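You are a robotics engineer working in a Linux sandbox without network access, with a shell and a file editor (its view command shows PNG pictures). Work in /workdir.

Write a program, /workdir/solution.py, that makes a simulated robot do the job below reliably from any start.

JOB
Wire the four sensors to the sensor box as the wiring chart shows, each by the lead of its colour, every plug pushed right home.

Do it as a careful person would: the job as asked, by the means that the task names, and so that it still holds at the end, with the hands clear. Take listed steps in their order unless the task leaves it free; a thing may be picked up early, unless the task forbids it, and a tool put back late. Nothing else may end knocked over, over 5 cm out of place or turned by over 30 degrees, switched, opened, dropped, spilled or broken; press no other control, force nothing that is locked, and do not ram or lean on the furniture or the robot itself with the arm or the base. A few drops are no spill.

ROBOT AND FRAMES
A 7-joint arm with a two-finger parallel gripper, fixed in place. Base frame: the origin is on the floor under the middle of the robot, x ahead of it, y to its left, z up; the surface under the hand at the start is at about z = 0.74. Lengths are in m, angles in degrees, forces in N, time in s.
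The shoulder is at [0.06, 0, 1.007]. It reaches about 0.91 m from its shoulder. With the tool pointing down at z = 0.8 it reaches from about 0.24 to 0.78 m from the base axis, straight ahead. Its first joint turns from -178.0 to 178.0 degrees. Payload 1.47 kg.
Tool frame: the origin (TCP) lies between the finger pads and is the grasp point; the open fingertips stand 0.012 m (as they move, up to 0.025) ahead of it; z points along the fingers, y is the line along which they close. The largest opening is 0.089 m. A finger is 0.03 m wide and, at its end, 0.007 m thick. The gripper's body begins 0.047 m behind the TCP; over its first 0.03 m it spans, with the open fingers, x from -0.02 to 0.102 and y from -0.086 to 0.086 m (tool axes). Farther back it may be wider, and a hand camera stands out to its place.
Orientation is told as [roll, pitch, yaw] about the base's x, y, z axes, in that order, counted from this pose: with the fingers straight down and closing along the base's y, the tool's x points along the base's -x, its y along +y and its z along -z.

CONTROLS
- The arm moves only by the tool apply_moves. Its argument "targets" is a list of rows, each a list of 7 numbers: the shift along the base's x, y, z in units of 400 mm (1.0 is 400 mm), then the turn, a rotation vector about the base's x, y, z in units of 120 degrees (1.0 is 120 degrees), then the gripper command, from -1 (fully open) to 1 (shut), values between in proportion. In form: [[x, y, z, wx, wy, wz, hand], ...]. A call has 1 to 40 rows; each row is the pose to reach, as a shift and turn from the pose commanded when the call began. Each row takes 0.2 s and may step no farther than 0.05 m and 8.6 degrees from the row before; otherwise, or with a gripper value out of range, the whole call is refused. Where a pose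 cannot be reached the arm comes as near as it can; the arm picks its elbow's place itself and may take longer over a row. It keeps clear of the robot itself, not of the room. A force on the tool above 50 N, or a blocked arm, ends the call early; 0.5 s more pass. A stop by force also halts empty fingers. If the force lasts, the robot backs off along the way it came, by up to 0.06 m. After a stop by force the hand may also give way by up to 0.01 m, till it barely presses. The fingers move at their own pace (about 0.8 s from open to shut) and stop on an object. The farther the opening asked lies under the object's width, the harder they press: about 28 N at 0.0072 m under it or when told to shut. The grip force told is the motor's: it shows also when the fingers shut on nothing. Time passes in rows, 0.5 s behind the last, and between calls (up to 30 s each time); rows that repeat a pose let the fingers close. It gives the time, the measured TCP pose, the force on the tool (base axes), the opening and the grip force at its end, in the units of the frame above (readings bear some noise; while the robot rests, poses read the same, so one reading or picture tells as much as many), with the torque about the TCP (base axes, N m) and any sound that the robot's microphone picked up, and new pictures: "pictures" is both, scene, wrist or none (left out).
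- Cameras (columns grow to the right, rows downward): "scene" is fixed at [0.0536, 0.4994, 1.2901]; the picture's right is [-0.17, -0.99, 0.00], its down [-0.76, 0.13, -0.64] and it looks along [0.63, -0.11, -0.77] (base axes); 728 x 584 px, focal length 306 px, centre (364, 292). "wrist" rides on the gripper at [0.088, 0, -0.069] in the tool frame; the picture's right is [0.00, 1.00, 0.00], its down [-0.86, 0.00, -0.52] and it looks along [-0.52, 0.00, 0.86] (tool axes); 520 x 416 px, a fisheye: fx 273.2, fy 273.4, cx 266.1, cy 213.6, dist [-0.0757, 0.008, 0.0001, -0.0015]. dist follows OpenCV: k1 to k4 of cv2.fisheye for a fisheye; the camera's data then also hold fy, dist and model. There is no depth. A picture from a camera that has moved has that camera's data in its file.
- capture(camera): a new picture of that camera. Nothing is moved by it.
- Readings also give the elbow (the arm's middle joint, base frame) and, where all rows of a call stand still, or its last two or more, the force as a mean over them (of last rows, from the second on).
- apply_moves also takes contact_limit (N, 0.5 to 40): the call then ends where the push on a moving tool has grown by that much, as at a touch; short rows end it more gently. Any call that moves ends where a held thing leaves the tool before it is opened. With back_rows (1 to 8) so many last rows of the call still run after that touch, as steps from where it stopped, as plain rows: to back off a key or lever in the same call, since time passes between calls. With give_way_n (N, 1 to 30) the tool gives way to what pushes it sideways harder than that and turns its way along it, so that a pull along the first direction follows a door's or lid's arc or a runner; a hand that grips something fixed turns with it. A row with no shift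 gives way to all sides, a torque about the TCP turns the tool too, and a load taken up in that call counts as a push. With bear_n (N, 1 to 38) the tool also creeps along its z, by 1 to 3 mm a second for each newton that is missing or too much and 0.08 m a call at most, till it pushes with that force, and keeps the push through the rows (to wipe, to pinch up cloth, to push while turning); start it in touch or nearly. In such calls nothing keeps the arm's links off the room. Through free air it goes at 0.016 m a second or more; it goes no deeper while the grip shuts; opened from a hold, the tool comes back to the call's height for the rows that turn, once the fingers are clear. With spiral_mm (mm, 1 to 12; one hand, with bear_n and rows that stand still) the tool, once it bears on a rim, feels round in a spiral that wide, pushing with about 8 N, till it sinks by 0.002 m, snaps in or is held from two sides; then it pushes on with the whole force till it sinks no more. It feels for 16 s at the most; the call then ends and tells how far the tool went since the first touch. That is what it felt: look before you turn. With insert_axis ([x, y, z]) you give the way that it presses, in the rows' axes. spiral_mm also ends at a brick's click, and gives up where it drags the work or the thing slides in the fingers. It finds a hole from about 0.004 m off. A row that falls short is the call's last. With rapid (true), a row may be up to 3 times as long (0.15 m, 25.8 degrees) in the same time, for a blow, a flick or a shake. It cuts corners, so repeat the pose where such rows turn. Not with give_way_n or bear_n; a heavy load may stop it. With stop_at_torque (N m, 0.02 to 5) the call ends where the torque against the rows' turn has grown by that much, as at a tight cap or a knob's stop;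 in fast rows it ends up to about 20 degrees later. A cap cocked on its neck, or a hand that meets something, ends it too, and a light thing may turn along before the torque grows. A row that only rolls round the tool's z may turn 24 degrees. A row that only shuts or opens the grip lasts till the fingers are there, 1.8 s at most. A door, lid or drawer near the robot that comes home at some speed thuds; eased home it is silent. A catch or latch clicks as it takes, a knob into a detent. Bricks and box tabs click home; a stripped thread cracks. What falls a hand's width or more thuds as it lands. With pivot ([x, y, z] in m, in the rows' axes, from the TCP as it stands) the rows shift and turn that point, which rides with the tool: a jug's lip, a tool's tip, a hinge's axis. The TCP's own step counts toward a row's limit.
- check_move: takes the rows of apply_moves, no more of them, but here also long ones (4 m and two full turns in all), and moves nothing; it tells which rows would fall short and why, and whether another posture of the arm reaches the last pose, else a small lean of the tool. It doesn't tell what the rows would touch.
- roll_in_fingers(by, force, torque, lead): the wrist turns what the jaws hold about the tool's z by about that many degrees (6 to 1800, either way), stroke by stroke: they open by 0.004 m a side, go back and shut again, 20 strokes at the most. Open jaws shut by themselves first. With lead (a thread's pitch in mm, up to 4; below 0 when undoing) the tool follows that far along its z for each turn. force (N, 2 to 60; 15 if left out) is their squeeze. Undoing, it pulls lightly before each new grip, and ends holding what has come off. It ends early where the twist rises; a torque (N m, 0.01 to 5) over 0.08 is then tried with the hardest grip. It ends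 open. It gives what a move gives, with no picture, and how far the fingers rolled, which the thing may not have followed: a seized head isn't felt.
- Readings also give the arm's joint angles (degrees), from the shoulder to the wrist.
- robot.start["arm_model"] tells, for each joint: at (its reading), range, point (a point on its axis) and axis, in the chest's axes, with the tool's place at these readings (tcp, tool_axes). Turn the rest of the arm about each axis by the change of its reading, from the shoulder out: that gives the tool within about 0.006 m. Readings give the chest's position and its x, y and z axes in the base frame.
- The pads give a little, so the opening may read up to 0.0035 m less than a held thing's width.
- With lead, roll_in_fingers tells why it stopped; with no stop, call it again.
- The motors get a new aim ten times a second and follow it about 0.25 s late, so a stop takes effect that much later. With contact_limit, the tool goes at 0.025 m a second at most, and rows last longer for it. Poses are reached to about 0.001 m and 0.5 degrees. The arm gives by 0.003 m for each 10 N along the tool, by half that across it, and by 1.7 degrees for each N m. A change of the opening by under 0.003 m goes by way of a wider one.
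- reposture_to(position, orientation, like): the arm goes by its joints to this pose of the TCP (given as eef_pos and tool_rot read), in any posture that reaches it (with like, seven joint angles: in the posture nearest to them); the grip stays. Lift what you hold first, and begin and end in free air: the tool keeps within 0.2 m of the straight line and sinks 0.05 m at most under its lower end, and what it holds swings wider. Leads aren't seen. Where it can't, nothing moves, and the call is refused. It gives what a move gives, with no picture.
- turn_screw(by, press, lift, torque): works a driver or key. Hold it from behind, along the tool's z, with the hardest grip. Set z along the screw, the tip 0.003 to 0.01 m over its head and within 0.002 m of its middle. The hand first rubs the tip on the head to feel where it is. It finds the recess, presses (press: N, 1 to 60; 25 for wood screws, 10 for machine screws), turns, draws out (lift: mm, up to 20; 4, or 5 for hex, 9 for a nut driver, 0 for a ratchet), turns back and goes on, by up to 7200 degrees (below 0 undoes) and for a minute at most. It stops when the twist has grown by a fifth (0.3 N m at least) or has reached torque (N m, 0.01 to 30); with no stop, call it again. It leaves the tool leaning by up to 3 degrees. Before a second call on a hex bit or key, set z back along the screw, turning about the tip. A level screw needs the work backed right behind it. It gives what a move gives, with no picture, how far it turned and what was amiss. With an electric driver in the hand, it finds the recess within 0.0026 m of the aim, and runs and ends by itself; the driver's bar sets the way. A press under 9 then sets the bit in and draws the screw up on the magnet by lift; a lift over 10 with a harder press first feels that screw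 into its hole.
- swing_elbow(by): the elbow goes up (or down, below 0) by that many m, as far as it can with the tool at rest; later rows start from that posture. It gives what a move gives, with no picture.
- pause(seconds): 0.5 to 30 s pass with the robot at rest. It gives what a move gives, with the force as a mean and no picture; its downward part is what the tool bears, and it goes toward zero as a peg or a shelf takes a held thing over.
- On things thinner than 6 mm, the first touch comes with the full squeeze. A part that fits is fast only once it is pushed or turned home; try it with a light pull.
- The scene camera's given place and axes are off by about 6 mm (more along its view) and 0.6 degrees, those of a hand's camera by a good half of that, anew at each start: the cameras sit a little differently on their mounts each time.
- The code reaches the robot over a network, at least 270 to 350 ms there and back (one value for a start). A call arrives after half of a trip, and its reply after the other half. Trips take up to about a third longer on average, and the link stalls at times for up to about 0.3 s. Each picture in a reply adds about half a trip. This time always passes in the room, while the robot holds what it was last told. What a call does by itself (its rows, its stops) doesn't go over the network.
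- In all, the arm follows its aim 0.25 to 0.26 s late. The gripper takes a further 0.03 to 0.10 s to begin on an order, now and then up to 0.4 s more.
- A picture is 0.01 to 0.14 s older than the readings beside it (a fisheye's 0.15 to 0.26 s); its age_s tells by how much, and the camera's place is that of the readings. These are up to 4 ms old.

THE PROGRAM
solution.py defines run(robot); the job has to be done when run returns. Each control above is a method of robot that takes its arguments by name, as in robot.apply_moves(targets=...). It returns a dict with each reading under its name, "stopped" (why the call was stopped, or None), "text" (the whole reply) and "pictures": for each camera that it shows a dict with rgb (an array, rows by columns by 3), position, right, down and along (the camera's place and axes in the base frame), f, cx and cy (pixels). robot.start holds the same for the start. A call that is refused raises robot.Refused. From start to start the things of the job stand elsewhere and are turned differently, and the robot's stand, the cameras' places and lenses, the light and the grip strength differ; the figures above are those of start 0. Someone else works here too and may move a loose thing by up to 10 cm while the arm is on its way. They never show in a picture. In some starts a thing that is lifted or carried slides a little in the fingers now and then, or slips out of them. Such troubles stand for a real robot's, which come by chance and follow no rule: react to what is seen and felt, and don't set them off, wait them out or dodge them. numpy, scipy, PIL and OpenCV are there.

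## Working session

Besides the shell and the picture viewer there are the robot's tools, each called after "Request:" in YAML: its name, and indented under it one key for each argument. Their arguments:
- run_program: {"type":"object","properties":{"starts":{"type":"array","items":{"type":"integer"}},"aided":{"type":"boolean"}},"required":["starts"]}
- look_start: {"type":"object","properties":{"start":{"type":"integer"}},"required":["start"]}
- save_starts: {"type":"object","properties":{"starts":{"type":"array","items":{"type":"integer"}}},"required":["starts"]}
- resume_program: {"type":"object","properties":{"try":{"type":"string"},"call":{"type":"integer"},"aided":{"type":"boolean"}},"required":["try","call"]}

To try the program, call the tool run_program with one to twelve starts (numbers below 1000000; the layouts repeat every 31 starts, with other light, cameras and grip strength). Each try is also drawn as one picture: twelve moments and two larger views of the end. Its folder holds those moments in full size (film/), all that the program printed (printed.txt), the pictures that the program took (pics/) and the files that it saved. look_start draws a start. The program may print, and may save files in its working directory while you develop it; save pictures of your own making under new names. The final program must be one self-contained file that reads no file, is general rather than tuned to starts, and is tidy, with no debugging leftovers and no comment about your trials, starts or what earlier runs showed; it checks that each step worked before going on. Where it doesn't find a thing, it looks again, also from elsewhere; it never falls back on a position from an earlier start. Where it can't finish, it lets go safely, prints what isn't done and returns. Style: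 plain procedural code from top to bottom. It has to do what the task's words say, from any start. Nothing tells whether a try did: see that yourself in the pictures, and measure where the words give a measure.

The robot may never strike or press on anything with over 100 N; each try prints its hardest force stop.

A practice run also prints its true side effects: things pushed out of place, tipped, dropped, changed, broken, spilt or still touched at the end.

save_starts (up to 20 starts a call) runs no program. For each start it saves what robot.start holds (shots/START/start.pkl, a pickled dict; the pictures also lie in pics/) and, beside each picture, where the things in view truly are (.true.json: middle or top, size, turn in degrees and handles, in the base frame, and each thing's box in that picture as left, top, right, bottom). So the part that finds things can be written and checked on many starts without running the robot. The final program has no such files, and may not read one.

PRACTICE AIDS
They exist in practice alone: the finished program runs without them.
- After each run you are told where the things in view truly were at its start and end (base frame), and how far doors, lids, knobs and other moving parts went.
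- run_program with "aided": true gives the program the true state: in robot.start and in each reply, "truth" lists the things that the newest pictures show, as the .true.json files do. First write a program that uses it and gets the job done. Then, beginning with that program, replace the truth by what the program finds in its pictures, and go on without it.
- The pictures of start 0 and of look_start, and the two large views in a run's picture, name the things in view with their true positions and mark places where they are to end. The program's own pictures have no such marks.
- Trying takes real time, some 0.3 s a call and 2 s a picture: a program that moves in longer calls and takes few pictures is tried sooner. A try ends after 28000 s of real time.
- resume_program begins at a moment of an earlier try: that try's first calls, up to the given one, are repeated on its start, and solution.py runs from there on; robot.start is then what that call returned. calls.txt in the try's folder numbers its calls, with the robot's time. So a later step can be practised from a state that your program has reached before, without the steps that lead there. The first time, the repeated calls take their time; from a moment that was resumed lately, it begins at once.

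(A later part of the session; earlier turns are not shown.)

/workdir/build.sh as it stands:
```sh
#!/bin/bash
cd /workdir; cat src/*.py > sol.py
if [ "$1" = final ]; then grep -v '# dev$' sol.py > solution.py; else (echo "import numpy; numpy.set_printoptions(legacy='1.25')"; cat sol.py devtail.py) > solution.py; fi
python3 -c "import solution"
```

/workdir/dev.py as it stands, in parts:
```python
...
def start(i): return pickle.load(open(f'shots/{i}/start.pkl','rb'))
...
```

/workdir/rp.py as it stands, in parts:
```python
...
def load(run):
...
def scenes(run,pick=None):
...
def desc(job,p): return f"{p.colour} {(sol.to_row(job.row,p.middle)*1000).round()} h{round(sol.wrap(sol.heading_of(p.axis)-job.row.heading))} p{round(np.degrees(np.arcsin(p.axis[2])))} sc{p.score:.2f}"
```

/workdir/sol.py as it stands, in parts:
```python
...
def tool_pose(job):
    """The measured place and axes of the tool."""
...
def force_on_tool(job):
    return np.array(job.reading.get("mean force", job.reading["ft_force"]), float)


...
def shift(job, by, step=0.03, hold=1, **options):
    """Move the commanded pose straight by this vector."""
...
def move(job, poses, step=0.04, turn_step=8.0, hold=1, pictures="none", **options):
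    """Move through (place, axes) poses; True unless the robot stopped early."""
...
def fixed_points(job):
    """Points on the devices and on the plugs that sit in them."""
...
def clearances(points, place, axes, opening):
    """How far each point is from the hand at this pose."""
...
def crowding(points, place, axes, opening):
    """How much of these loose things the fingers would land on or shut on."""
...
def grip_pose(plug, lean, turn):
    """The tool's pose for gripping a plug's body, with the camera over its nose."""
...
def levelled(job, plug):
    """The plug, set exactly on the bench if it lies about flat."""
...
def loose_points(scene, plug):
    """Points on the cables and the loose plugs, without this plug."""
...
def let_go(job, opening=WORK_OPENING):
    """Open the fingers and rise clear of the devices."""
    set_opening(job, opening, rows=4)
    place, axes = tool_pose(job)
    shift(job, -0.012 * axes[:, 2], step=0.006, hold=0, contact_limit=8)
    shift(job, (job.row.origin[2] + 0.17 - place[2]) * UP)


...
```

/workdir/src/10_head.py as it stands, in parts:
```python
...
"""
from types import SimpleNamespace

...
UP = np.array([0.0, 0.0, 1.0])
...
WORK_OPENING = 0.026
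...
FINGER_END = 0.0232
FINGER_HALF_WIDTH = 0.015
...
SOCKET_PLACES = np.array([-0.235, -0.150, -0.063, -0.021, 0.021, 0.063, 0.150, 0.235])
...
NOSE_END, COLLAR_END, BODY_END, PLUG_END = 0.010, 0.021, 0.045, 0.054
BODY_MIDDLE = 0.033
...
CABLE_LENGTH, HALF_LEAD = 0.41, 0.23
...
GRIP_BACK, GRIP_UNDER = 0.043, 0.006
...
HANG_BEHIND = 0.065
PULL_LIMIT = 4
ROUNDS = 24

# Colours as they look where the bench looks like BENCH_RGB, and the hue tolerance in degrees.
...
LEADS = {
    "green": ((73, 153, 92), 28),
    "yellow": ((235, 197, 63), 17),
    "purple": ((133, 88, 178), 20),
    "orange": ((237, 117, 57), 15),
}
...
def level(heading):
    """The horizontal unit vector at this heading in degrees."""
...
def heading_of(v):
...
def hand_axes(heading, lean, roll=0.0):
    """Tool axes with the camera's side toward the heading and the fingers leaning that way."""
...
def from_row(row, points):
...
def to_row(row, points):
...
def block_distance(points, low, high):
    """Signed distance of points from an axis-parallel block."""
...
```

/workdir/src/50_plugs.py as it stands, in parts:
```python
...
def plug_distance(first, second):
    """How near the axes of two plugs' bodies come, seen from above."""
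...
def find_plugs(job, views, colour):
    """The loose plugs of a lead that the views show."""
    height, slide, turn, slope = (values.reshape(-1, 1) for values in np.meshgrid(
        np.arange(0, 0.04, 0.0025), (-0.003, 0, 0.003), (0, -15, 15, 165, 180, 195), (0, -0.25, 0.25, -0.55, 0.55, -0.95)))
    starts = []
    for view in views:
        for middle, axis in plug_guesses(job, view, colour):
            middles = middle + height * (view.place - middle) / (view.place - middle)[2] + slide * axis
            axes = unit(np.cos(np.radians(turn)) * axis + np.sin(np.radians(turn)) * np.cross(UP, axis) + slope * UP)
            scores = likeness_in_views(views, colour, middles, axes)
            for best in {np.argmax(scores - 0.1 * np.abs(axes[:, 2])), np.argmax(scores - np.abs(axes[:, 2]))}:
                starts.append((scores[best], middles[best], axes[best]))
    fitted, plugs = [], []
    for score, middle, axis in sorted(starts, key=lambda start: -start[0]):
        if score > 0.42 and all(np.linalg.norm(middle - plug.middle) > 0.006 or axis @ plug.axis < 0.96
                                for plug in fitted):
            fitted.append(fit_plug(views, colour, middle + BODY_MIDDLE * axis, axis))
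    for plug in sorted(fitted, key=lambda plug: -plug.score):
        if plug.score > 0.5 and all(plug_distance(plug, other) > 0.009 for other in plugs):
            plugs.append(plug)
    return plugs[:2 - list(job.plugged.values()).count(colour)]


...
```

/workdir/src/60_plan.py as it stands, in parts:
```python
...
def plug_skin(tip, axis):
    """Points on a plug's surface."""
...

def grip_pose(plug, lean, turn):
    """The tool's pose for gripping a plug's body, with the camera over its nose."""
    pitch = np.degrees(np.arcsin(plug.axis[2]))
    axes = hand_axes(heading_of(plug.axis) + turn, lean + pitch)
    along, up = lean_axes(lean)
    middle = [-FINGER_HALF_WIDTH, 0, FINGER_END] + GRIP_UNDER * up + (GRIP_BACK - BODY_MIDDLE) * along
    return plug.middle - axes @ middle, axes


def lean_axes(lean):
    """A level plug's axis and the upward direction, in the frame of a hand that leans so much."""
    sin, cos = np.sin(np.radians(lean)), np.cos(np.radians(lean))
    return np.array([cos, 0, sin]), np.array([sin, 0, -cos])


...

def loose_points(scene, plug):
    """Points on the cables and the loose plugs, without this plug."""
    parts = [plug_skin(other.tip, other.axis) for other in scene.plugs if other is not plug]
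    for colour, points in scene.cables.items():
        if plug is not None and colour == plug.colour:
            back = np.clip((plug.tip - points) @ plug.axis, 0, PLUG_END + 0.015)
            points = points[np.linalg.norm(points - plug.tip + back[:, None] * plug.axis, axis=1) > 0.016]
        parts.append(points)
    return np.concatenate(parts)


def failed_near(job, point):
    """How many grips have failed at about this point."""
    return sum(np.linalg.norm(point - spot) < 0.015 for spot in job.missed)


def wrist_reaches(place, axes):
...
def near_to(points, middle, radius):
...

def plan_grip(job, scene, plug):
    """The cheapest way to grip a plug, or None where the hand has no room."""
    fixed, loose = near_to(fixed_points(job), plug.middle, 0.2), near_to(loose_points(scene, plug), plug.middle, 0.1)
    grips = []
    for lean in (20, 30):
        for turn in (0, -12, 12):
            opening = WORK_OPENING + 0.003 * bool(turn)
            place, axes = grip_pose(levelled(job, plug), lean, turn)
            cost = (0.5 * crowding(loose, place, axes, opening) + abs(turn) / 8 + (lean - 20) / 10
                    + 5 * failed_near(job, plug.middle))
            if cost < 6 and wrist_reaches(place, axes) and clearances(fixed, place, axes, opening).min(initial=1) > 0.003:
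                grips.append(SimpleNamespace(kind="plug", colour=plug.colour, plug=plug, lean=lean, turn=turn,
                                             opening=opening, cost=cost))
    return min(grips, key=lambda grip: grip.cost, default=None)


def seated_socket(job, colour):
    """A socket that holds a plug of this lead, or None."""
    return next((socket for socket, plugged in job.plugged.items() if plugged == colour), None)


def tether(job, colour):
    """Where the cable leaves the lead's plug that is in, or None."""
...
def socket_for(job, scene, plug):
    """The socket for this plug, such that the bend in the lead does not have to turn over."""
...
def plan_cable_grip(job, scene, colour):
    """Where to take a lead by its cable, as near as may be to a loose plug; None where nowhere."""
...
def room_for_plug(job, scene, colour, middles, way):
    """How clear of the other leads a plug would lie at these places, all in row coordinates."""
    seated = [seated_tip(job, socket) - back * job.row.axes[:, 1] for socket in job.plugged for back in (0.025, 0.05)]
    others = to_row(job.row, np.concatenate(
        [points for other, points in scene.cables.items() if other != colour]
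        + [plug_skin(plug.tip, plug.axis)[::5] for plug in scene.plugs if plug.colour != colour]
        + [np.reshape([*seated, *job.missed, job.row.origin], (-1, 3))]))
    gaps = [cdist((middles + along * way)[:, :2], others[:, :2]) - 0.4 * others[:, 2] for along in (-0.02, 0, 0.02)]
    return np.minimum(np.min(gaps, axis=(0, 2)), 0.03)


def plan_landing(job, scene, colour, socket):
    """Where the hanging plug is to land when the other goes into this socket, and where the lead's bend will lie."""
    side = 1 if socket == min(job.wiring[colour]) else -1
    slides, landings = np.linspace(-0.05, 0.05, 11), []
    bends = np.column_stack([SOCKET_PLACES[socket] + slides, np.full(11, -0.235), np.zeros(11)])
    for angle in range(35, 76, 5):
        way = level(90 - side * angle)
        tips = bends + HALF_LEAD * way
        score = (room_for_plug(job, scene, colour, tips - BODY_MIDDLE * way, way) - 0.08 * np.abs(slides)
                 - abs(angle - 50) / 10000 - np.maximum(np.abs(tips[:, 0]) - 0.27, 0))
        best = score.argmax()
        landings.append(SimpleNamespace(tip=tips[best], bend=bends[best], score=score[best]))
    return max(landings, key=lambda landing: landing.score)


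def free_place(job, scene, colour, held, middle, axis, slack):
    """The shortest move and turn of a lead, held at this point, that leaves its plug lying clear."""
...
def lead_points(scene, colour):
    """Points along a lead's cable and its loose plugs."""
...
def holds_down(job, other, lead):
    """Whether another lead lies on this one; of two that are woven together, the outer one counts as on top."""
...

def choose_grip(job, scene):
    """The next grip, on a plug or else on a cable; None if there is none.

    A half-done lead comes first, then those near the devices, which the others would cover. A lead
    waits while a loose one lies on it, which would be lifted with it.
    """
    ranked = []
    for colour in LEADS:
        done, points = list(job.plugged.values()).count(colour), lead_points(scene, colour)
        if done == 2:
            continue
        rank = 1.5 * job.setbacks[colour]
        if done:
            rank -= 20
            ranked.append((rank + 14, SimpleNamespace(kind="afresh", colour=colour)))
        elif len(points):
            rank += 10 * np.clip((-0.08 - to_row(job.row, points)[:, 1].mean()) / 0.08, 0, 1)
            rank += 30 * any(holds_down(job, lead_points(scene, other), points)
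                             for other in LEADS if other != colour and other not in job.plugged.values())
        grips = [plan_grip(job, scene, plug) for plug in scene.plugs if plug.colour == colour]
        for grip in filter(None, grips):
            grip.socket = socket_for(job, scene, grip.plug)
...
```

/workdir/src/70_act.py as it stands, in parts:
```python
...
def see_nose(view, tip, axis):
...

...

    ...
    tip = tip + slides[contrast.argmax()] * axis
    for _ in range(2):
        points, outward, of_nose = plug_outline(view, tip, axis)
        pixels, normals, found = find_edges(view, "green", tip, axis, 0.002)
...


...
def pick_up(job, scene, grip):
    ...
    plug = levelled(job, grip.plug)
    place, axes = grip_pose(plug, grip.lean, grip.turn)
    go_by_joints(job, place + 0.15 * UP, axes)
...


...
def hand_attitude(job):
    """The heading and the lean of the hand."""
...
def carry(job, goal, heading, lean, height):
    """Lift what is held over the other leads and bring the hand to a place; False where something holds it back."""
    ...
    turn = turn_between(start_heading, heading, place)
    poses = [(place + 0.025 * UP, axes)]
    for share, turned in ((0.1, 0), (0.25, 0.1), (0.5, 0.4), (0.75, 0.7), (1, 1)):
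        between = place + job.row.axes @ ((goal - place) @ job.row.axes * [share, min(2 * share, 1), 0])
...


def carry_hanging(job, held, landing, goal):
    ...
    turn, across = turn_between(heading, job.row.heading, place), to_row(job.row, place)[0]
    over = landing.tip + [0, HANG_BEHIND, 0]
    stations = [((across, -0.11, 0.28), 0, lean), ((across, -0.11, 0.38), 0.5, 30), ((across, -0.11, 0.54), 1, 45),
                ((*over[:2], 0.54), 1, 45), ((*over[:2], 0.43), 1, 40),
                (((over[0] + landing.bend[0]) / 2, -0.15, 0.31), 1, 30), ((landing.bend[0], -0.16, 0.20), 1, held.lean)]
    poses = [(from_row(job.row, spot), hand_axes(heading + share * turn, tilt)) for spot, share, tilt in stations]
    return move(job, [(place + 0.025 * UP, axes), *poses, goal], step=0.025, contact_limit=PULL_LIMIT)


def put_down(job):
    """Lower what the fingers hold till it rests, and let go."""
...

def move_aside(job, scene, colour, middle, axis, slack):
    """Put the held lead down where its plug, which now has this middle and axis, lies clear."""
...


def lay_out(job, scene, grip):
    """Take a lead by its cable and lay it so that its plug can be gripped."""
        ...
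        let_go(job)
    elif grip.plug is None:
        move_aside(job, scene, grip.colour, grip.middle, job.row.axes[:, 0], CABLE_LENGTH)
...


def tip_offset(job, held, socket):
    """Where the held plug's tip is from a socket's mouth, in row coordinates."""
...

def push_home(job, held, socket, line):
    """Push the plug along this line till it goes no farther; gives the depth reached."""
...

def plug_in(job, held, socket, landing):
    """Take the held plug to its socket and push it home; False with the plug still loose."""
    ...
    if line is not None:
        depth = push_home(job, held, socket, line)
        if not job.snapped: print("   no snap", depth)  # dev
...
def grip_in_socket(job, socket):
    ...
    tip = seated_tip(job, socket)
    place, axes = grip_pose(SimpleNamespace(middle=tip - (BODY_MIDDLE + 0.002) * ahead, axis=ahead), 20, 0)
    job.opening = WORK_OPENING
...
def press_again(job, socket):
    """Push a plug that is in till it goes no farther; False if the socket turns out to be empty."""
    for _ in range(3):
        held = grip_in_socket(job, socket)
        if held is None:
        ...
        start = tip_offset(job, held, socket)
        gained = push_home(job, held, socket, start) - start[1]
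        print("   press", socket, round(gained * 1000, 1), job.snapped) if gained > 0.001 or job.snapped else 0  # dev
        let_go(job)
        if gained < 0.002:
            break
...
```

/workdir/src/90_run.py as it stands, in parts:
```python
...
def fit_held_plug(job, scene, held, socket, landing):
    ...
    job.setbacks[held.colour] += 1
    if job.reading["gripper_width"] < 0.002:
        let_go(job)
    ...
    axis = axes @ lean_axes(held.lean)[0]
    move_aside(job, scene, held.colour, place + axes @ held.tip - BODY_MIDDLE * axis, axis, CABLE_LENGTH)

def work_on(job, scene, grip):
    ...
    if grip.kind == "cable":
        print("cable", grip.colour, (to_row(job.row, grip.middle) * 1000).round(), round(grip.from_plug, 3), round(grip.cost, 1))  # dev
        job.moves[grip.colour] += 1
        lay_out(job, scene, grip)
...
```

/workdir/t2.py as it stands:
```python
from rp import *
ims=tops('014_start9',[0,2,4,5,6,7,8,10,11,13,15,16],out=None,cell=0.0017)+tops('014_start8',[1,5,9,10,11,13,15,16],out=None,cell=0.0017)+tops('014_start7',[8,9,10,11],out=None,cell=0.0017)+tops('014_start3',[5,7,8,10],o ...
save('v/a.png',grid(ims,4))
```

View /workdir/v/a.png

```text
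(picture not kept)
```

```bash
cd /workdir && cat > t.py <<'E'
from rp import *
np.set_printoptions(legacy='1.25')
for run,a,b in (('014_start8',271,280),('014_start9',126,137)):
    log,sv=load(run); row=sv['row']
    for j in range(a,b):
        n,kw,r=log[j]; p=sol.to_row(row,r['eef_pos'])*1000; f=np.array(r.get('mean force',r['ft_force']))@row.axes
        print(j,n[:5],len(kw.get('targets',[])),kw.get('contact_limit'),p.round(),f.round(1),r['gripper_width'],r.get('heard'),str(r['stopped'])[:20])
for run in ('014_start0','014_start1'):
    log,sv=load(run)
    for n,kw,r in log:
        if kw.get('contact_limit')==30: print(r['text'][:420].replace('\n',' | ')); break
for run,pick,col in (('014_start7',[9,10],'yellow'),('014_start0',[4],'green'),('014_start8',[16],'purple'),('014_start3',[5],'purple'),('014_start6',[0],'orange'),('014_start6',[1],'green'),('014_start9',[0],'green')):
  for n,job,scene in scenes(run,pick):
    for pl in scene.plugs:
        if pl.colour==col:
            print(run,n,desc(job,pl)); fixed=sol.fixed_points(job); loose=sol.loose_points(scene,pl); o=[]
            for lean in (20,30):
                for turn in (0,-12,12,-24,24):
                    op=0.026+0.013*(abs(turn)/24)**2
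                    P,A=sol.grip_pose(sol.levelled(job,pl),lean,turn)
                    o.append(f"{sol.crowding(loose,P,A,op)/2:.0f}/{sol.clearances(fixed,P,A,op).min()*1000:.0f}")
            print('   ',o)
E
python3 t.py
```

```text
271 repos 0 None [-110. -143.  174.] [0.2 0.4 0.2] 0.0258 None None
272 apply 5 None [-112. -142.   74.] [-0.1  0.1  0.1] 0.0177 None None
273 apply 2 None [-111. -143.   74.] [-0.1  0.2 -0.4] 0.0177 None None
274 apply 12 3 [-111. -143.   24.] [-0.4  0.  -0.2] 0.0177 None None
275 apply 5 None [-111. -143.   24.] [0.1 0.1 0.2] 0.004 None None
276 apply 11 4 [ -65. -186.   80.] [-0.3 -0.6 -0.4] 0.004 None None
277 apply 12 3 [ -65. -186.   28.] [-0.4  0.6  1.2] 0.004 None None
278 apply 4 None [ -65. -186.   27.] [-0.5 -0.8  1.8] 0.0261 None None
279 apply 3 8 [ -65. -186.   39.] [ 0.1 -0.4 -0.1] 0.0261 None None
126 repos 0 None [ 124. -137.  173.] [ 0.3 -0.1  0.8] 0.0255 None None
127 apply 5 None [ 125. -135.   75.] [ 0.2  0.2 -0.4] 0.0176 None None
128 apply 2 None [ 125. -138.   74.] [ 0.4  0.5 -0.5] 0.0176 None None
129 apply 2 None [ 124. -137.   73.] [-0.6 -0.3  0.1] 0.0176 None None
130 apply 11 3 [ 123. -138.   25.] [-0.8 -0.6  0.4] 0.0176 None stopped in row 11: t
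131 apply 2 None [ 123. -138.   25.] [-0.8  0.  -0.7] 0.0176 None None
132 apply 5 None [ 123. -138.   25.] [-0.3  0.   0.1] 0.0042 None None
133 apply 12 4 [  54. -186.   81.] [-0.2  0.5  0.3] 0.0042 None None
134 apply 12 3 [  55. -186.   32.] [ 0.3 -0.   1.7] 0.0042 None stopped in row 12: t
135 apply 4 None [  54. -186.   31.] [0.1 0.5 1. ] 0.0256 None None
136 apply 2 8 [  55. -186.   43.] [ 0.4  0.5 -0.2] 0.0256 None None
time_s: 178.4 | eef_pos: [0.6123, 0.2655, 0.8009] | tool_rot: [-0.3, 19.8, -135.1] | ft_force: [1.2, -1.2, -0.1] | torque: [-0.02, -0.03, 0.02] | gripper_width: 0.0146 | finger_force: 27.7 | joint angles: [9.8, 31.1, 15.3, 112.3, 0.2, 19.4, -23.4] | elbow: [0.2502, 0.0464, 1.2322] | joints allow a turn about the tool's z of: [240.0, -190.0] | chest position: [-0.0001, 0.0002, 1.0069] | chest axes: [[1.0, 0.0, 0.0], [0.0, 1.0, 0.0], [0.0, 
time_s: 379.2 | eef_pos: [0.659, 0.2203, 0.801] | tool_rot: [0.1, 20.1, -135.3] | ft_force: [0.2, 0.6, 0.4] | torque: [0.01, -0.04, -0.01] | gripper_width: 0.0148 | finger_force: 25.8 | joint angles: [5.8, 35.0, 14.2, 105.2, 3.4, 22.9, -31.4] | elbow: [0.265, 0.0345, 1.2174] | joints allow a turn about the tool's z of: [240.0, -180.0] | chest position: [0.0001, -0.0001, 1.007] | chest axes: [[1.0, 0.0, 0.0], [0.0, 1.0, 0.0], [0.0, 0.0, 1.
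014_start7 9 yellow [ -73. -153.    9.] h-42 p-3 sc0.92
    ['15/76', '14/73', '17/77', '14/64', '23/76', '10/82', '9/74', '11/91', '10/64', '13/99']
014_start7 10 yellow [ -69. -141.    6.] h-40 p-2 sc0.89
    ['24/70', '27/66', '21/66', '25/57', '27/66', '19/74', '21/67', '20/83', '19/57', '26/89']
014_start0 4 green [ -90. -141.   10.] h-42 p-7 sc0.90
    ['6/60', '8/63', '6/55', '14/67', '9/53', '6/79', '8/84', '7/76', '12/80', '9/76']
014_start8 16 purple [194. -95.   8.] h-32 p-3 sc0.75
    ['13/33', '16/36', '17/36', '21/39', '23/29', '12/55', '15/53', '18/50', '20/44', '24/48']
014_start3 5 purple [ 171. -119.    8.] h-34 p-2 sc0.84
    ['27/52', '28/54', '24/47', '29/57', '29/49', '29/69', '30/65', '28/68', '31/54', '34/70']
014_start6 0 orange [-116.  -64.    7.] h-116 p-1 sc0.91
    ['0/-10', '0/-3', '0/-11', '0/-2', '0/-5', '0/-19', '0/-17', '0/-14', '0/-14', '0/-5']
014_start6 0 orange [-95. -22.   7.] h-116 p-1 sc0.90
    ['0/-10', '0/-12', '0/-11', '0/-14', '0/-12', '0/-22', '0/-24', '0/-22', '0/-25', '0/-24']
014_start6 1 green [-110. -151.    7.] h49 p-3 sc0.80
    ['8/74', '9/68', '9/84', '12/70', '9/87', '6/88', '8/87', '5/94', '11/90', '2/89']
014_start9 0 green [ 45. -47.   7.] h79 p-1 sc0.83
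    ['0/-8', '0/-6', '0/-12', '0/-4', '0/-12', '0/-8', '0/-4', '0/-13', '0/2', '0/-17']
014_start9 0 green [ 41. -92.   7.] h78 p-3 sc0.82
    ['0/32', '0/34', '0/29', '0/36', '0/19', '0/34', '0/38', '0/29', '0/43', '0/16']
```

```bash
cd /workdir && cp -r src src_014 && python3 - <<'E'
def sub(f,a,b,n=1):
    p=open(f).read(); assert p.count(a)>=1,(f,a); open(f,'w').write(p.replace(a,b) if n==0 else p.replace(a,b,n))
def cut(f,a,b,new):
    p=open(f).read(); i=p.index(a); j=p.index(b,i) if b else len(p); open(f,'w').write(p[:i]+new+p[j:])
P='src/60_plan.py'
cut(P,'def grip_pose(','def lean_axes(','''def grip_pose(plug, lean, turn=0, roll=0):
    """The tool's pose for gripping a plug's body, with the camera over its nose."""
    pitch = np.degrees(np.arcsin(plug.axis[2]))
    axes = hand_axes(heading_of(plug.axis) + turn, lean + pitch, roll)
    along, up = lean_axes(lean)
    under = GRIP_UNDER - 0.002 * bool(roll)
    middle = [-FINGER_HALF_WIDTH, 0, FINGER_END] + under * up + (GRIP_BACK - BODY_MIDDLE) * along
    return plug.middle - axes @ middle, axes


''')
cut(P,'def loose_points(','def failed_near(','''def loose_points(scene, plug):
    """Points on the other loose plugs, and points on the cables apart from this plug."""
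    skins = [plug_skin(other.tip, other.axis) for other in scene.plugs if other is not plug]
    own = scene.cables[plug.colour]
    back = np.clip((plug.tip - own) @ plug.axis, 0, PLUG_END + 0.015)
    cables = [own[np.linalg.norm(own - plug.tip + back[:, None] * plug.axis, axis=1) > 0.016]]
    cables += [points for colour, points in scene.cables.items() if colour != plug.colour]
    return np.reshape(skins, (-1, 3)), np.concatenate(cables)


''')
cut(P,'def plan_grip(','def seated_socket(','''def plan_grip(job, scene, plug):
    """The cheapest way to grip a plug, or None where the hand has no room."""
    fixed = near_to(fixed_points(job), plug.middle, 0.2)
    plugs, cables = (near_to(points, plug.middle, 0.1) for points in loose_points(scene, plug))
    grips = []
    for lean, turn, roll in itertools.product((20, 30), (0, -12, 12), (0, -12, 12)):
        opening = WORK_OPENING + 0.003 * bool(turn)
        place, axes = grip_pose(levelled(job, plug), lean, turn, roll)
        cost = (0.6 * crowding(plugs, place, axes, opening) + 0.15 * crowding(cables, place, axes, opening)
                + abs(turn) / 8 + abs(roll) / 5 + (lean - 20) / 10 + 5 * failed_near(job, plug.middle))
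        if cost < 6.5 and wrist_reaches(place, axes):
            grips.append(SimpleNamespace(kind="plug", colour=plug.colour, plug=plug, place=place, axes=axes, lean=lean,
                                         turn=turn, roll=roll, opening=opening, cost=cost))
    return next((grip for grip in sorted(grips, key=lambda grip: grip.cost)
                 if clearances(fixed, grip.place, grip.axes, grip.opening).min(initial=1) > 0.003), None)


''')
sub(P,"return np.minimum(np.min(gaps, axis=(0, 2)), 0.03)","return np.minimum(np.min(gaps, axis=(0, 2)), 0.04)")
sub(P,"for angle in range(35, 76, 5):","for angle in range(30, 61, 5):")
sub(P,"abs(angle - 50) / 10000","abs(angle - 45) / 5000")
cut(P,'def choose_grip(',None,'''def wired_course(job, colour):
    """Where a lead's cable will lie once both its plugs are in, in the plane of the bench."""
    left, right = np.sort(SOCKET_PLACES[list(job.wiring[colour])])
    half, share = (right - left) / 2, np.linspace(-1, 1, 81)
    depth = 0.92 * np.sqrt(max(CABLE_LENGTH ** 2 / 4 - half ** 2, 0)) * np.sqrt(1 - np.abs(share))
    return from_row(job.row, np.column_stack([left + half + half * share, -0.044 - depth, 0 * share]))[:, :2]


def order_costs(job, points, grips):
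    """For each loose lead, how much the others will be in each other's way if it is wired first."""
    colours = list(points)
    courses = {colour: wired_course(job, colour) for colour in colours}
    pairs = list(itertools.permutations(colours, 2))
    crosses = {(a, b): cdist(courses[a], points[b][:, :2]).min() < 0.01 for a, b in pairs}
    pinned = {(a, b): holds_down(job, points[b], points[a]) for a, b in pairs}
    costs = dict.fromkeys(colours, np.inf)
    for order in itertools.permutations(colours):
        cost = 0
        for k, colour in enumerate(order):
            crossings = sum(crosses[earlier, colour] for earlier in order[:k])
            covered = all(any(cdist(courses[earlier], grip.plug.middle[None, :2]).min() < 0.025 for earlier in order[:k])
                          for grip in grips[colour])
            cost += crossings * (6 if covered else 1) + 30 * any(pinned[colour, later] for later in order[k + 1:])
        costs[order[0]] = min(costs[order[0]], cost)
    return costs


def choose_grip(job, scene):
    """The next step: a grip on a plug or on a cable, or laying a half-done lead afresh; None if there is none."""
    count = {colour: list(job.plugged.values()).count(colour) for colour in LEADS}
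    grips = {colour: list(filter(None, (plan_grip(job, scene, plug) for plug in scene.plugs if plug.colour == colour)))
             for colour in LEADS if count[colour] < 2}
    loose = {colour: lead_points(scene, colour) for colour in grips if count[colour] == 0}
    ranks = order_costs(job, {colour: points for colour, points in loose.items() if len(points)}, grips)
    ranks = {colour: cost - min(ranks.values()) for colour, cost in ranks.items()}
    ranks.update({colour: -20 for colour in grips if count[colour] == 1})
    ranked = []
    for colour, rank in ranks.items():
        rank += 1.5 * job.setbacks[colour]
        if count[colour]:
            ranked.append((rank + 14, SimpleNamespace(kind="afresh", colour=colour)))
        for grip in grips[colour]:
            grip.socket = socket_for(job, scene, grip.plug)
            grip.landing = None if count[colour] else plan_landing(job, scene, colour, grip.socket)
            ranked.append((rank + 0.5 * grip.cost + (0 if count[colour] else 4 - 100 * grip.landing.score), grip))
        cable = None if grips[colour] else plan_cable_grip(job, scene, colour)
        if cable is not None:
            ranked.append((rank + 7 + 0.5 * cable.cost + 2 * job.moves[colour], cable))
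    return min(ranked, key=lambda entry: entry[0], default=(0, None))[1]
''')
sub('src/10_head.py','from types import','import itertools\nfrom types import')
sub('src/50_plugs.py',"        if plug.score > 0.5 and all(plug_distance(plug, other) > 0.009 for other in plugs):",
"""        over_bench = block_distance(to_row(job.row, plug.middle), (-0.34, -0.255, 0.001), (0.4, 0.05, 0.1)) < 0
        if plug.score > 0.5 and over_bench and all(plug_distance(plug, other) > 0.009 for other in plugs):""")
A='src/70_act.py'
sub(A,"grip_pose(plug, grip.lean, grip.turn)","grip_pose(plug, grip.lean, grip.turn, grip.roll)",0)
sub(A,"ahead), 20, 0)","ahead), 20)")
sub(A,"    poses = [(place + 0.025 * UP, axes)]\n","    poses = [(place + 0.05 * UP, axes)]\n")
sub(A,"[(place + 0.025 * UP, axes), *poses, goal]","[(place + 0.06 * UP, axes), *poses, goal]")
sub(A,"    over = landing.tip + [0, HANG_BEHIND, 0]\n","    over = landing.tip + [0, HANG_BEHIND + 0.01 * min(job.setbacks[held.colour], 4), 0]\n")
sub(A,"/ 2, -0.15, 0.31), 1, 30), ((landing.bend[0], -0.16, 0.20)","/ 2, -0.12, 0.31), 1, 30), ((landing.bend[0], -0.15, 0.20)")
cut(A,'def move_aside(','def lay_out(','''def move_aside(job, scene, colour, middle, axis, from_plug):
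    """Put the held lead down so that its plug lies clear; the fingers hold it so far from that plug."""
    place, (heading, lean) = tool_pose(job)[0], hand_attitude(job)
    travel, turn = free_place(job, scene, colour, place, middle, axis, CABLE_LENGTH - from_plug)
    print("   aside", (travel @ job.row.axes * 1000).round(), turn)  # dev
    height = min(0.08 + 1.2 * from_plug, 0.33 if tether(job, colour) is None else 0.14)
    spot = (place + travel) * [1, 1, 0] + job.row.origin[2] * UP
    hover = spot + from_plug * level(heading_of(axis) + turn) + height * UP
    if carry(job, hover, heading + turn, lean, height):
        move(job, [(spot + 0.06 * UP, hand_axes(heading + turn, lean))], step=0.025, contact_limit=PULL_LIMIT)
    else: print("   held back")  # dev
    put_down(job)


''')
cut(A,'    elif grip.plug is None:','def tip_offset(','''    elif grip.from_plug < 0.1:
        move_aside(job, scene, grip.colour, grip.plug.middle, grip.plug.axis, grip.from_plug)
    else:
        toward = job.row.origin if grip.plug is None else grip.plug.middle
        axis, from_plug = level(heading_of(toward - grip.middle)), min(grip.from_plug, CABLE_LENGTH / 2)
        move_aside(job, scene, grip.colour, grip.middle + (from_plug + 0.02) * axis, axis, from_plug)


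''')
cut(A,'def push_home(','def plug_in(','''def push_home(job, held, socket, line, fresh):
    """Push the plug along this line, harder than it takes to slide it in; gives the depth reached.

    A fresh plug has yet to snap in, and is pushed on for longer till it does.
    """
    ahead, hard = job.row.axes[:, 1], 0
    job.snapped = False
    for _ in range(12):
        drift = (tip_offset(job, held, socket) - line) * [1, 0, 1]
        shift(job, 0.0025 * ahead - 0.5 * job.row.axes @ drift, step=0.001, hold=2)
        hard += -force_on_tool(job) @ ahead > HOME_FORCE
        if hard > (3 if fresh and not job.snapped else 0):
            break
    depth = tip_offset(job, held, socket)[1]
    for _ in range(2):
        shift(job, 0.0003 * force_on_tool(job), hold=2)
    return depth


''')
sub(A,"depth = push_home(job, held, socket, line)","depth = push_home(job, held, socket, line, fresh=True)")
sub(A,"gained = push_home(job, held, socket, start) - start[1]","gained = push_home(job, held, socket, start, fresh=False) - start[1]")
sub(A,"if gained > 0.001 or job.snapped else 0","if gained > 0.002 or job.snapped else 0")
sub(A,"    for _ in range(3):\n        held = grip_in_socket","    for _ in range(2):\n        held = grip_in_socket")
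sub(A,"if gained < 0.002:","if gained < 0.004:")
sub('src/10_head.py','PULL_LIMIT = 4\n','PULL_LIMIT = 4\nHOME_FORCE = 16\n')
sub('src/90_run.py',"axis, axis, CABLE_LENGTH)","axis, axis, 0.0)")
sub('src/90_run.py',"round(grip.cost, 1))  # dev\n        held","round(grip.cost, 1), 'R' * bool(grip.roll))  # dev\n        held")
E
./build.sh; cat > t.py <<'E'
from rp import *
import glob,time
np.set_printoptions(legacy='1.25')
for r in sorted(glob.glob('runs/014*')+['runs/012_start2','runs/012_start5','runs/012_start15','runs/012_start20','runs/010_start10']):
    run=r[5:]; log,sv=load(run)
    ff=np.median([x[2]['finger_force'] for x in log if 0.014<x[2].get('gripper_width',0)<0.0155])
    for n,job,scene in scenes(run,[0]):
        job.plugged={}; t=time.time()
        grips={c:[g for p in scene.plugs if p.colour==c for g in [sol.plan_grip(job,scene,p)] if g] for c in sol.LEADS}
        oc=sol.order_costs(job,{c:sol.lead_points(scene,c) for c in sol.LEADS},grips)
        g=sol.choose_grip(job,scene)
        print(run,ff,{c[0]:(int(oc[c]),[round(x.cost,1) for x in grips[c]]) for c in oc},g.kind,g.colour,round(time.time()-t,1))
E
python3 t.py
```

```text
010_start10 25.9 {'g': (4, [0.0]), 'y': (9, [0.0, 0.0]), 'p': (49, [0.0, 0.0]), 'o': (4, [2.4])} plug orange 0.8
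012_start15 27.9 {'g': (39, [0.0]), 'y': (14, [0.0, 0.0]), 'p': (9, [0.0, 0.0]), 'o': (14, [0.0, 3.4])} plug purple 1.0
012_start2 27.9 {'g': (4, [0.0, 2.4]), 'y': (8, [0.0, 0.0]), 'p': (3, [0.0, 0.0]), 'o': (3, [0.0])} plug purple 0.8
012_start20 27.9 {'g': (44, [2.4, 0.0]), 'y': (19, [0.0, 0.0]), 'p': (14, [2.3, 0.6]), 'o': (44, [0.0, 0.0])} plug purple 0.6
012_start5 27.9 {'g': (9, [0.0]), 'y': (9, [0.0, 0.0]), 'p': (19, [0.0, 0.0]), 'o': (9, [2.4, 0.0])} plug yellow 0.8
014_start0 27.9 {'g': (15, [0.0, 3.9]), 'y': (44, [0.4, 0.4]), 'p': (15, [0.0, 0.0]), 'o': (20, [0.0])} plug purple 0.9
014_start1 25.9 {'g': (39, [0.0, 0.0]), 'y': (4, [0.0, 0.0]), 'p': (4, [0.0, 0.0]), 'o': (4, [0.0])} plug yellow 0.8
014_start3 27.9 {'g': (4, [0.0]), 'y': (9, [0.0, 0.0]), 'p': (19, [0.0, 0.2]), 'o': (4, [0.0, 2.4])} plug green 0.6
014_start4 27.9 {'g': (14, [2.4, 0.0]), 'y': (19, [0.0, 0.0]), 'p': (19, [0.0, 0.0]), 'o': (14, [0.0])} plug orange 0.8
014_start6 27.9 {'g': (4, [2.4, 0.9]), 'y': (34, [0.0, 0.0]), 'p': (4, [0.0, 0.0]), 'o': (4, [3.9])} plug green 0.8
014_start7 27.9 {'g': (4, [0.0]), 'y': (4, [0.0, 0.0]), 'p': (9, [0.0, 0.0]), 'o': (34, [0.0, 0.0])} plug yellow 0.7
014_start8 23.9 {'g': (19, [0.0]), 'y': (19, [0.0, 0.0]), 'p': (19, [0.0, 0.0]), 'o': (19, [0.0])} plug yellow 0.7
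014_start9 27.9 {'g': (39, [4.9, 0.0]), 'y': (9, [0.0, 0.0]), 'p': (14, [0.0, 0.0]), 'o': (9, [0.0])} plug yellow 0.8
```

```bash
cd /workdir && ls && cat build.sh && wc -l src/*.py && cat src/10_head.py src/20_motion.py
```

```text
build.sh
cal0.pkl
cal0.py
col.py
dev.py
devtail.py
exp_tail.py
kin.py
mot.py
pics
rp.py
runs
shots
sol.py
solution.py
src
src_012
src_014
start0
t.py
t2.py
t_row.py
v
#!/bin/bash
cd /workdir; cat src/*.py > sol.py
if [ "$1" = final ]; then grep -v '# dev$' sol.py > solution.py; else (echo "import numpy; numpy.set_printoptions(legacy='1.25')"; cat sol.py devtail.py) > solution.py; fi
python3 -c "import solution"
  129 src/10_head.py
  100 src/20_motion.py
  155 src/30_camera.py
  178 src/40_row.py
   58 src/45_chart.py
  199 src/50_plugs.py
  296 src/60_plan.py
  284 src/70_act.py
   80 src/90_run.py
 1479 total
"""Wire four sensors to the sensor box as the wiring chart shows.

The hand camera finds the row of devices, calibrates its own mount on the
sockets and reads the chart. Then each plug is found, gripped from above with
the camera over its nose, measured in the fingers and pushed home.

Row coordinates are (right, into the devices, up), from the point of the bench
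under the middle of the box's face.
"""
import itertools
from types import SimpleNamespace

import cv2
import numpy as np
from scipy import ndimage
from scipy.optimize import least_squares, linear_sum_assignment
from scipy.spatial.distance import cdist
from scipy.spatial.transform import Rotation

UP = np.array([0.0, 0.0, 1.0])
BENCH_Z = 0.74

# The hand, in the tool frame.
TOOL_AT_ZERO = np.diag([-1.0, 1.0, -1.0])
CAMERA = np.array([0.088, 0.0, -0.069])
FULL_OPENING = 0.0888
WORK_OPENING = 0.026
CABLE_OPENING = 0.018
FINGER_END = 0.0232
FINGER_HALF_WIDTH = 0.015

# The devices, in row coordinates. Sockets are numbered from left to right.
SOCKET_PLACES = np.array([-0.235, -0.150, -0.063, -0.021, 0.021, 0.063, 0.150, 0.235])
SOCKET_HEIGHT = 0.040
NUMBER_HEIGHT = 0.066
SENSOR_SOCKETS = (0, 1, 6, 7)
SENSOR_COLOURS = ((205, 60, 55), (65, 105, 205), (50, 50, 52), (232, 228, 225))
BOX_SOCKETS = (2, 3, 4, 5)
SOCKET_NAMES = ("DOOR", "FLOW", "BOX 1", "BOX 2", "BOX 3", "BOX 4", "AIR", "TRAY")
DEVICE_BLOCKS = (
    [((-0.088, 0.0, 0.0), (0.088, 0.060, 0.080))]
    + [((s - 0.022, 0.0, 0.0), (s + 0.022, 0.050, 0.078)) for s in SOCKET_PLACES[list(SENSOR_SOCKETS)]]
    + [((-0.245, 0.008, 0.078), (-0.225, 0.042, 0.114)), ((-0.159, -0.005, 0.078), (-0.141, 0.055, 0.107)),
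       ((0.136, 0.011, 0.078), (0.164, 0.039, 0.106)), ((0.227, 0.017, 0.078), (0.243, 0.033, 0.118))]
)

# A plug, by the distance back from its tip.
NOSE_END, COLLAR_END, BODY_END, PLUG_END = 0.010, 0.021, 0.045, 0.054
BODY_MIDDLE = 0.033
SEATED_DEPTH = 0.010
NOSE_RADIUS, BODY_RADIUS = 0.004, 0.0074
CABLE_LENGTH, HALF_LEAD = 0.41, 0.23
LYING_HEIGHT = 0.0076

# The lowest corner of the fingers grips this far behind the tip and under the axis.
GRIP_BACK, GRIP_UNDER = 0.043, 0.006
STAND_OFF = np.array([0.0, -0.05, 0.04])

# Where the nose is tried on a socket, across and up in mm.
PECKS = ((0, 0.5), (0, 2.2), (0, -1.2), (1.5, 0.5), (-1.5, 0.5), (0, 3.9), (0, -2.9), (0, 5.6), (0, -4.6))

# A hanging lead's lower plug is this far behind the hand. A harder pull in N could loosen a plug that is in.
HANG_BEHIND = 0.065
PULL_LIMIT = 4
HOME_FORCE = 16
ROUNDS = 24

# Colours as they look where the bench looks like BENCH_RGB, and the hue tolerance in degrees.
BENCH_RGB = np.array([190.0, 180.0, 160.0])
LEADS = {
    "green": ((73, 153, 92), 28),
    "yellow": ((235, 197, 63), 17),
    "purple": ((133, 88, 178), 20),
    "orange": ((237, 117, 57), 15),
}


class GiveUp(Exception):
    """The job cannot be carried on."""


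# ---------------------------------------------------------------- geometry

def unit(v):
    return v / np.linalg.norm(v, axis=-1, keepdims=True)


def level(heading):
    """The horizontal unit vector at this heading in degrees."""
    return np.array([np.cos(np.radians(heading)), np.sin(np.radians(heading)), 0.0])


def heading_of(v):
    return float(np.degrees(np.arctan2(v[1], v[0])))


def wrap(angle):
    return (angle + 180.0) % 360.0 - 180.0


def hand_axes(heading, lean, roll=0.0):
    """Tool axes with the camera's side toward the heading and the fingers leaning that way."""
    turn = Rotation.from_euler("ZXY", [heading, roll, -lean], degrees=True)
    return turn.as_matrix() @ np.diag([1.0, -1.0, -1.0])


def make_row(origin, heading):
    ahead = level(heading)
    return SimpleNamespace(origin=np.asarray(origin, float), heading=heading,
                           axes=np.column_stack([np.cross(ahead, UP), ahead, UP]))


def from_row(row, points):
    return row.origin + np.asarray(points, float) @ row.axes.T


def to_row(row, points):
    return (np.asarray(points, float) - row.origin) @ row.axes


def block_corners(low, high):
    return np.array([[x, y, z] for x in (low[0], high[0]) for y in (low[1], high[1]) for z in (low[2], high[2])])


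def block_distance(points, low, high):
    """Signed distance of points from an axis-parallel block."""
    out = np.maximum(np.asarray(low) - points, points - np.asarray(high))
    return np.linalg.norm(np.maximum(out, 0), axis=-1) + np.minimum(out.max(-1), 0)


# ------------------------------------------------------------------ motion

def tool_pose(job):
    """The measured place and axes of the tool."""
    turn = Rotation.from_euler("xyz", job.reading["tool_rot"], degrees=True)
    return np.array(job.reading["eef_pos"], float), turn.as_matrix() @ TOOL_AT_ZERO


def force_on_tool(job):
    return np.array(job.reading.get("mean force", job.reading["ft_force"]), float)


def send(job, steps, **options):
    """Run rows of (shift, rotation vector in degrees); True unless the robot stopped early."""
    hand = float(np.clip(1 - 2 * job.opening / FULL_OPENING, -1, 1))
    rows = [[*map(float, shift / 0.4), *map(float, turn / 120), hand] for shift, turn in steps]
    job.reading = job.robot.apply_moves(targets=rows, **options)
    job.snapped = job.snapped or "snap" in str(job.reading.get("heard", ""))
    return job.reading["stopped"] is None


def shift(job, by, step=0.03, hold=1, **options):
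    """Move the commanded pose straight by this vector."""
    count = int(np.clip(np.ceil(np.linalg.norm(by) / step), 1, 40 - hold))
    shares = [k / count for k in range(1, count + 1)] + [1.0] * hold
    return send(job, [(share * np.asarray(by, float), np.zeros(3)) for share in shares], **options)


def rows_through(job, poses, step, turn_step):
    """Rows from the present pose through these (place, axes) poses."""
    start, start_axes = tool_pose(job)
    last, last_axes = start, start_axes
    steps = []
    for place, axes in poses:
        turn = Rotation.from_matrix(axes @ last_axes.T).as_rotvec(degrees=True)
        count = int(np.ceil(max(np.linalg.norm(place - last) / step, np.linalg.norm(turn) / turn_step, 1)))
        for share in np.arange(1, count + 1) / count:
            between = Rotation.from_rotvec(turn * share, degrees=True).as_matrix() @ last_axes
            steps.append((last + (place - last) * share - start,
                          Rotation.from_matrix(between @ start_axes.T).as_rotvec(degrees=True)))
        last, last_axes = place, axes
    return steps


def move(job, poses, step=0.04, turn_step=8.0, hold=1, pictures="none", **options):
    """Move through (place, axes) poses; True unless the robot stopped early."""
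    while True:
        steps = rows_through(job, poses[:1], step, turn_step)
        taken = 1
        while taken < len(poses) and len(rows_through(job, poses[:taken + 1], step, turn_step)) + hold <= 40:
            taken += 1
            steps = rows_through(job, poses[:taken], step, turn_step)
        if len(steps) + hold > 40:
            steps, taken = steps[:30], 0
        poses = poses[taken:]
        if not poses:
            return send(job, steps + steps[-1:] * hold, pictures=pictures, **options)
        if not send(job, steps, **options):
            return False


def set_opening(job, opening, rows=3, **options):
    job.opening = opening
    shift(job, np.zeros(3), hold=rows - 1, **options)


def reposture(job, place, axes):
    """Go by the joints to a pose, with the elbow up; False where the robot refuses."""
    bearing = heading_of(place)
    wrist = float(np.clip(wrap(bearing - heading_of(axes[:, 0])), -170, 170))
    angles = Rotation.from_matrix(axes @ TOOL_AT_ZERO.T).as_euler("xyz", degrees=True)
    try:
        job.reading = job.robot.reposture_to(position=[float(x) for x in place],
                                             orientation=[float(x) for x in angles],
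                                             like=[bearing, 0.0, 0.0, 125.0, 0.0, 30.0, wrist])
    except job.robot.Refused:
        return False
    return True



def go_by_joints(job, place, axes):
    if not reposture(job, place, axes):
        move(job, [(place, axes)])


def turn_between(first, second, place):
    """The turn from one heading of the hand to another that the wrist can make near this place."""
    bearing = heading_of(place)
    return wrap(second - bearing) - wrap(first - bearing)


def settle(job, place, axes, within=0.0004):
    """Correct the small error left after a move."""
    move(job, [(place, axes)], hold=2)
    for _ in range(3):
        error = place - tool_pose(job)[0]
        if np.linalg.norm(error) > within:
            shift(job, error, hold=1)
```

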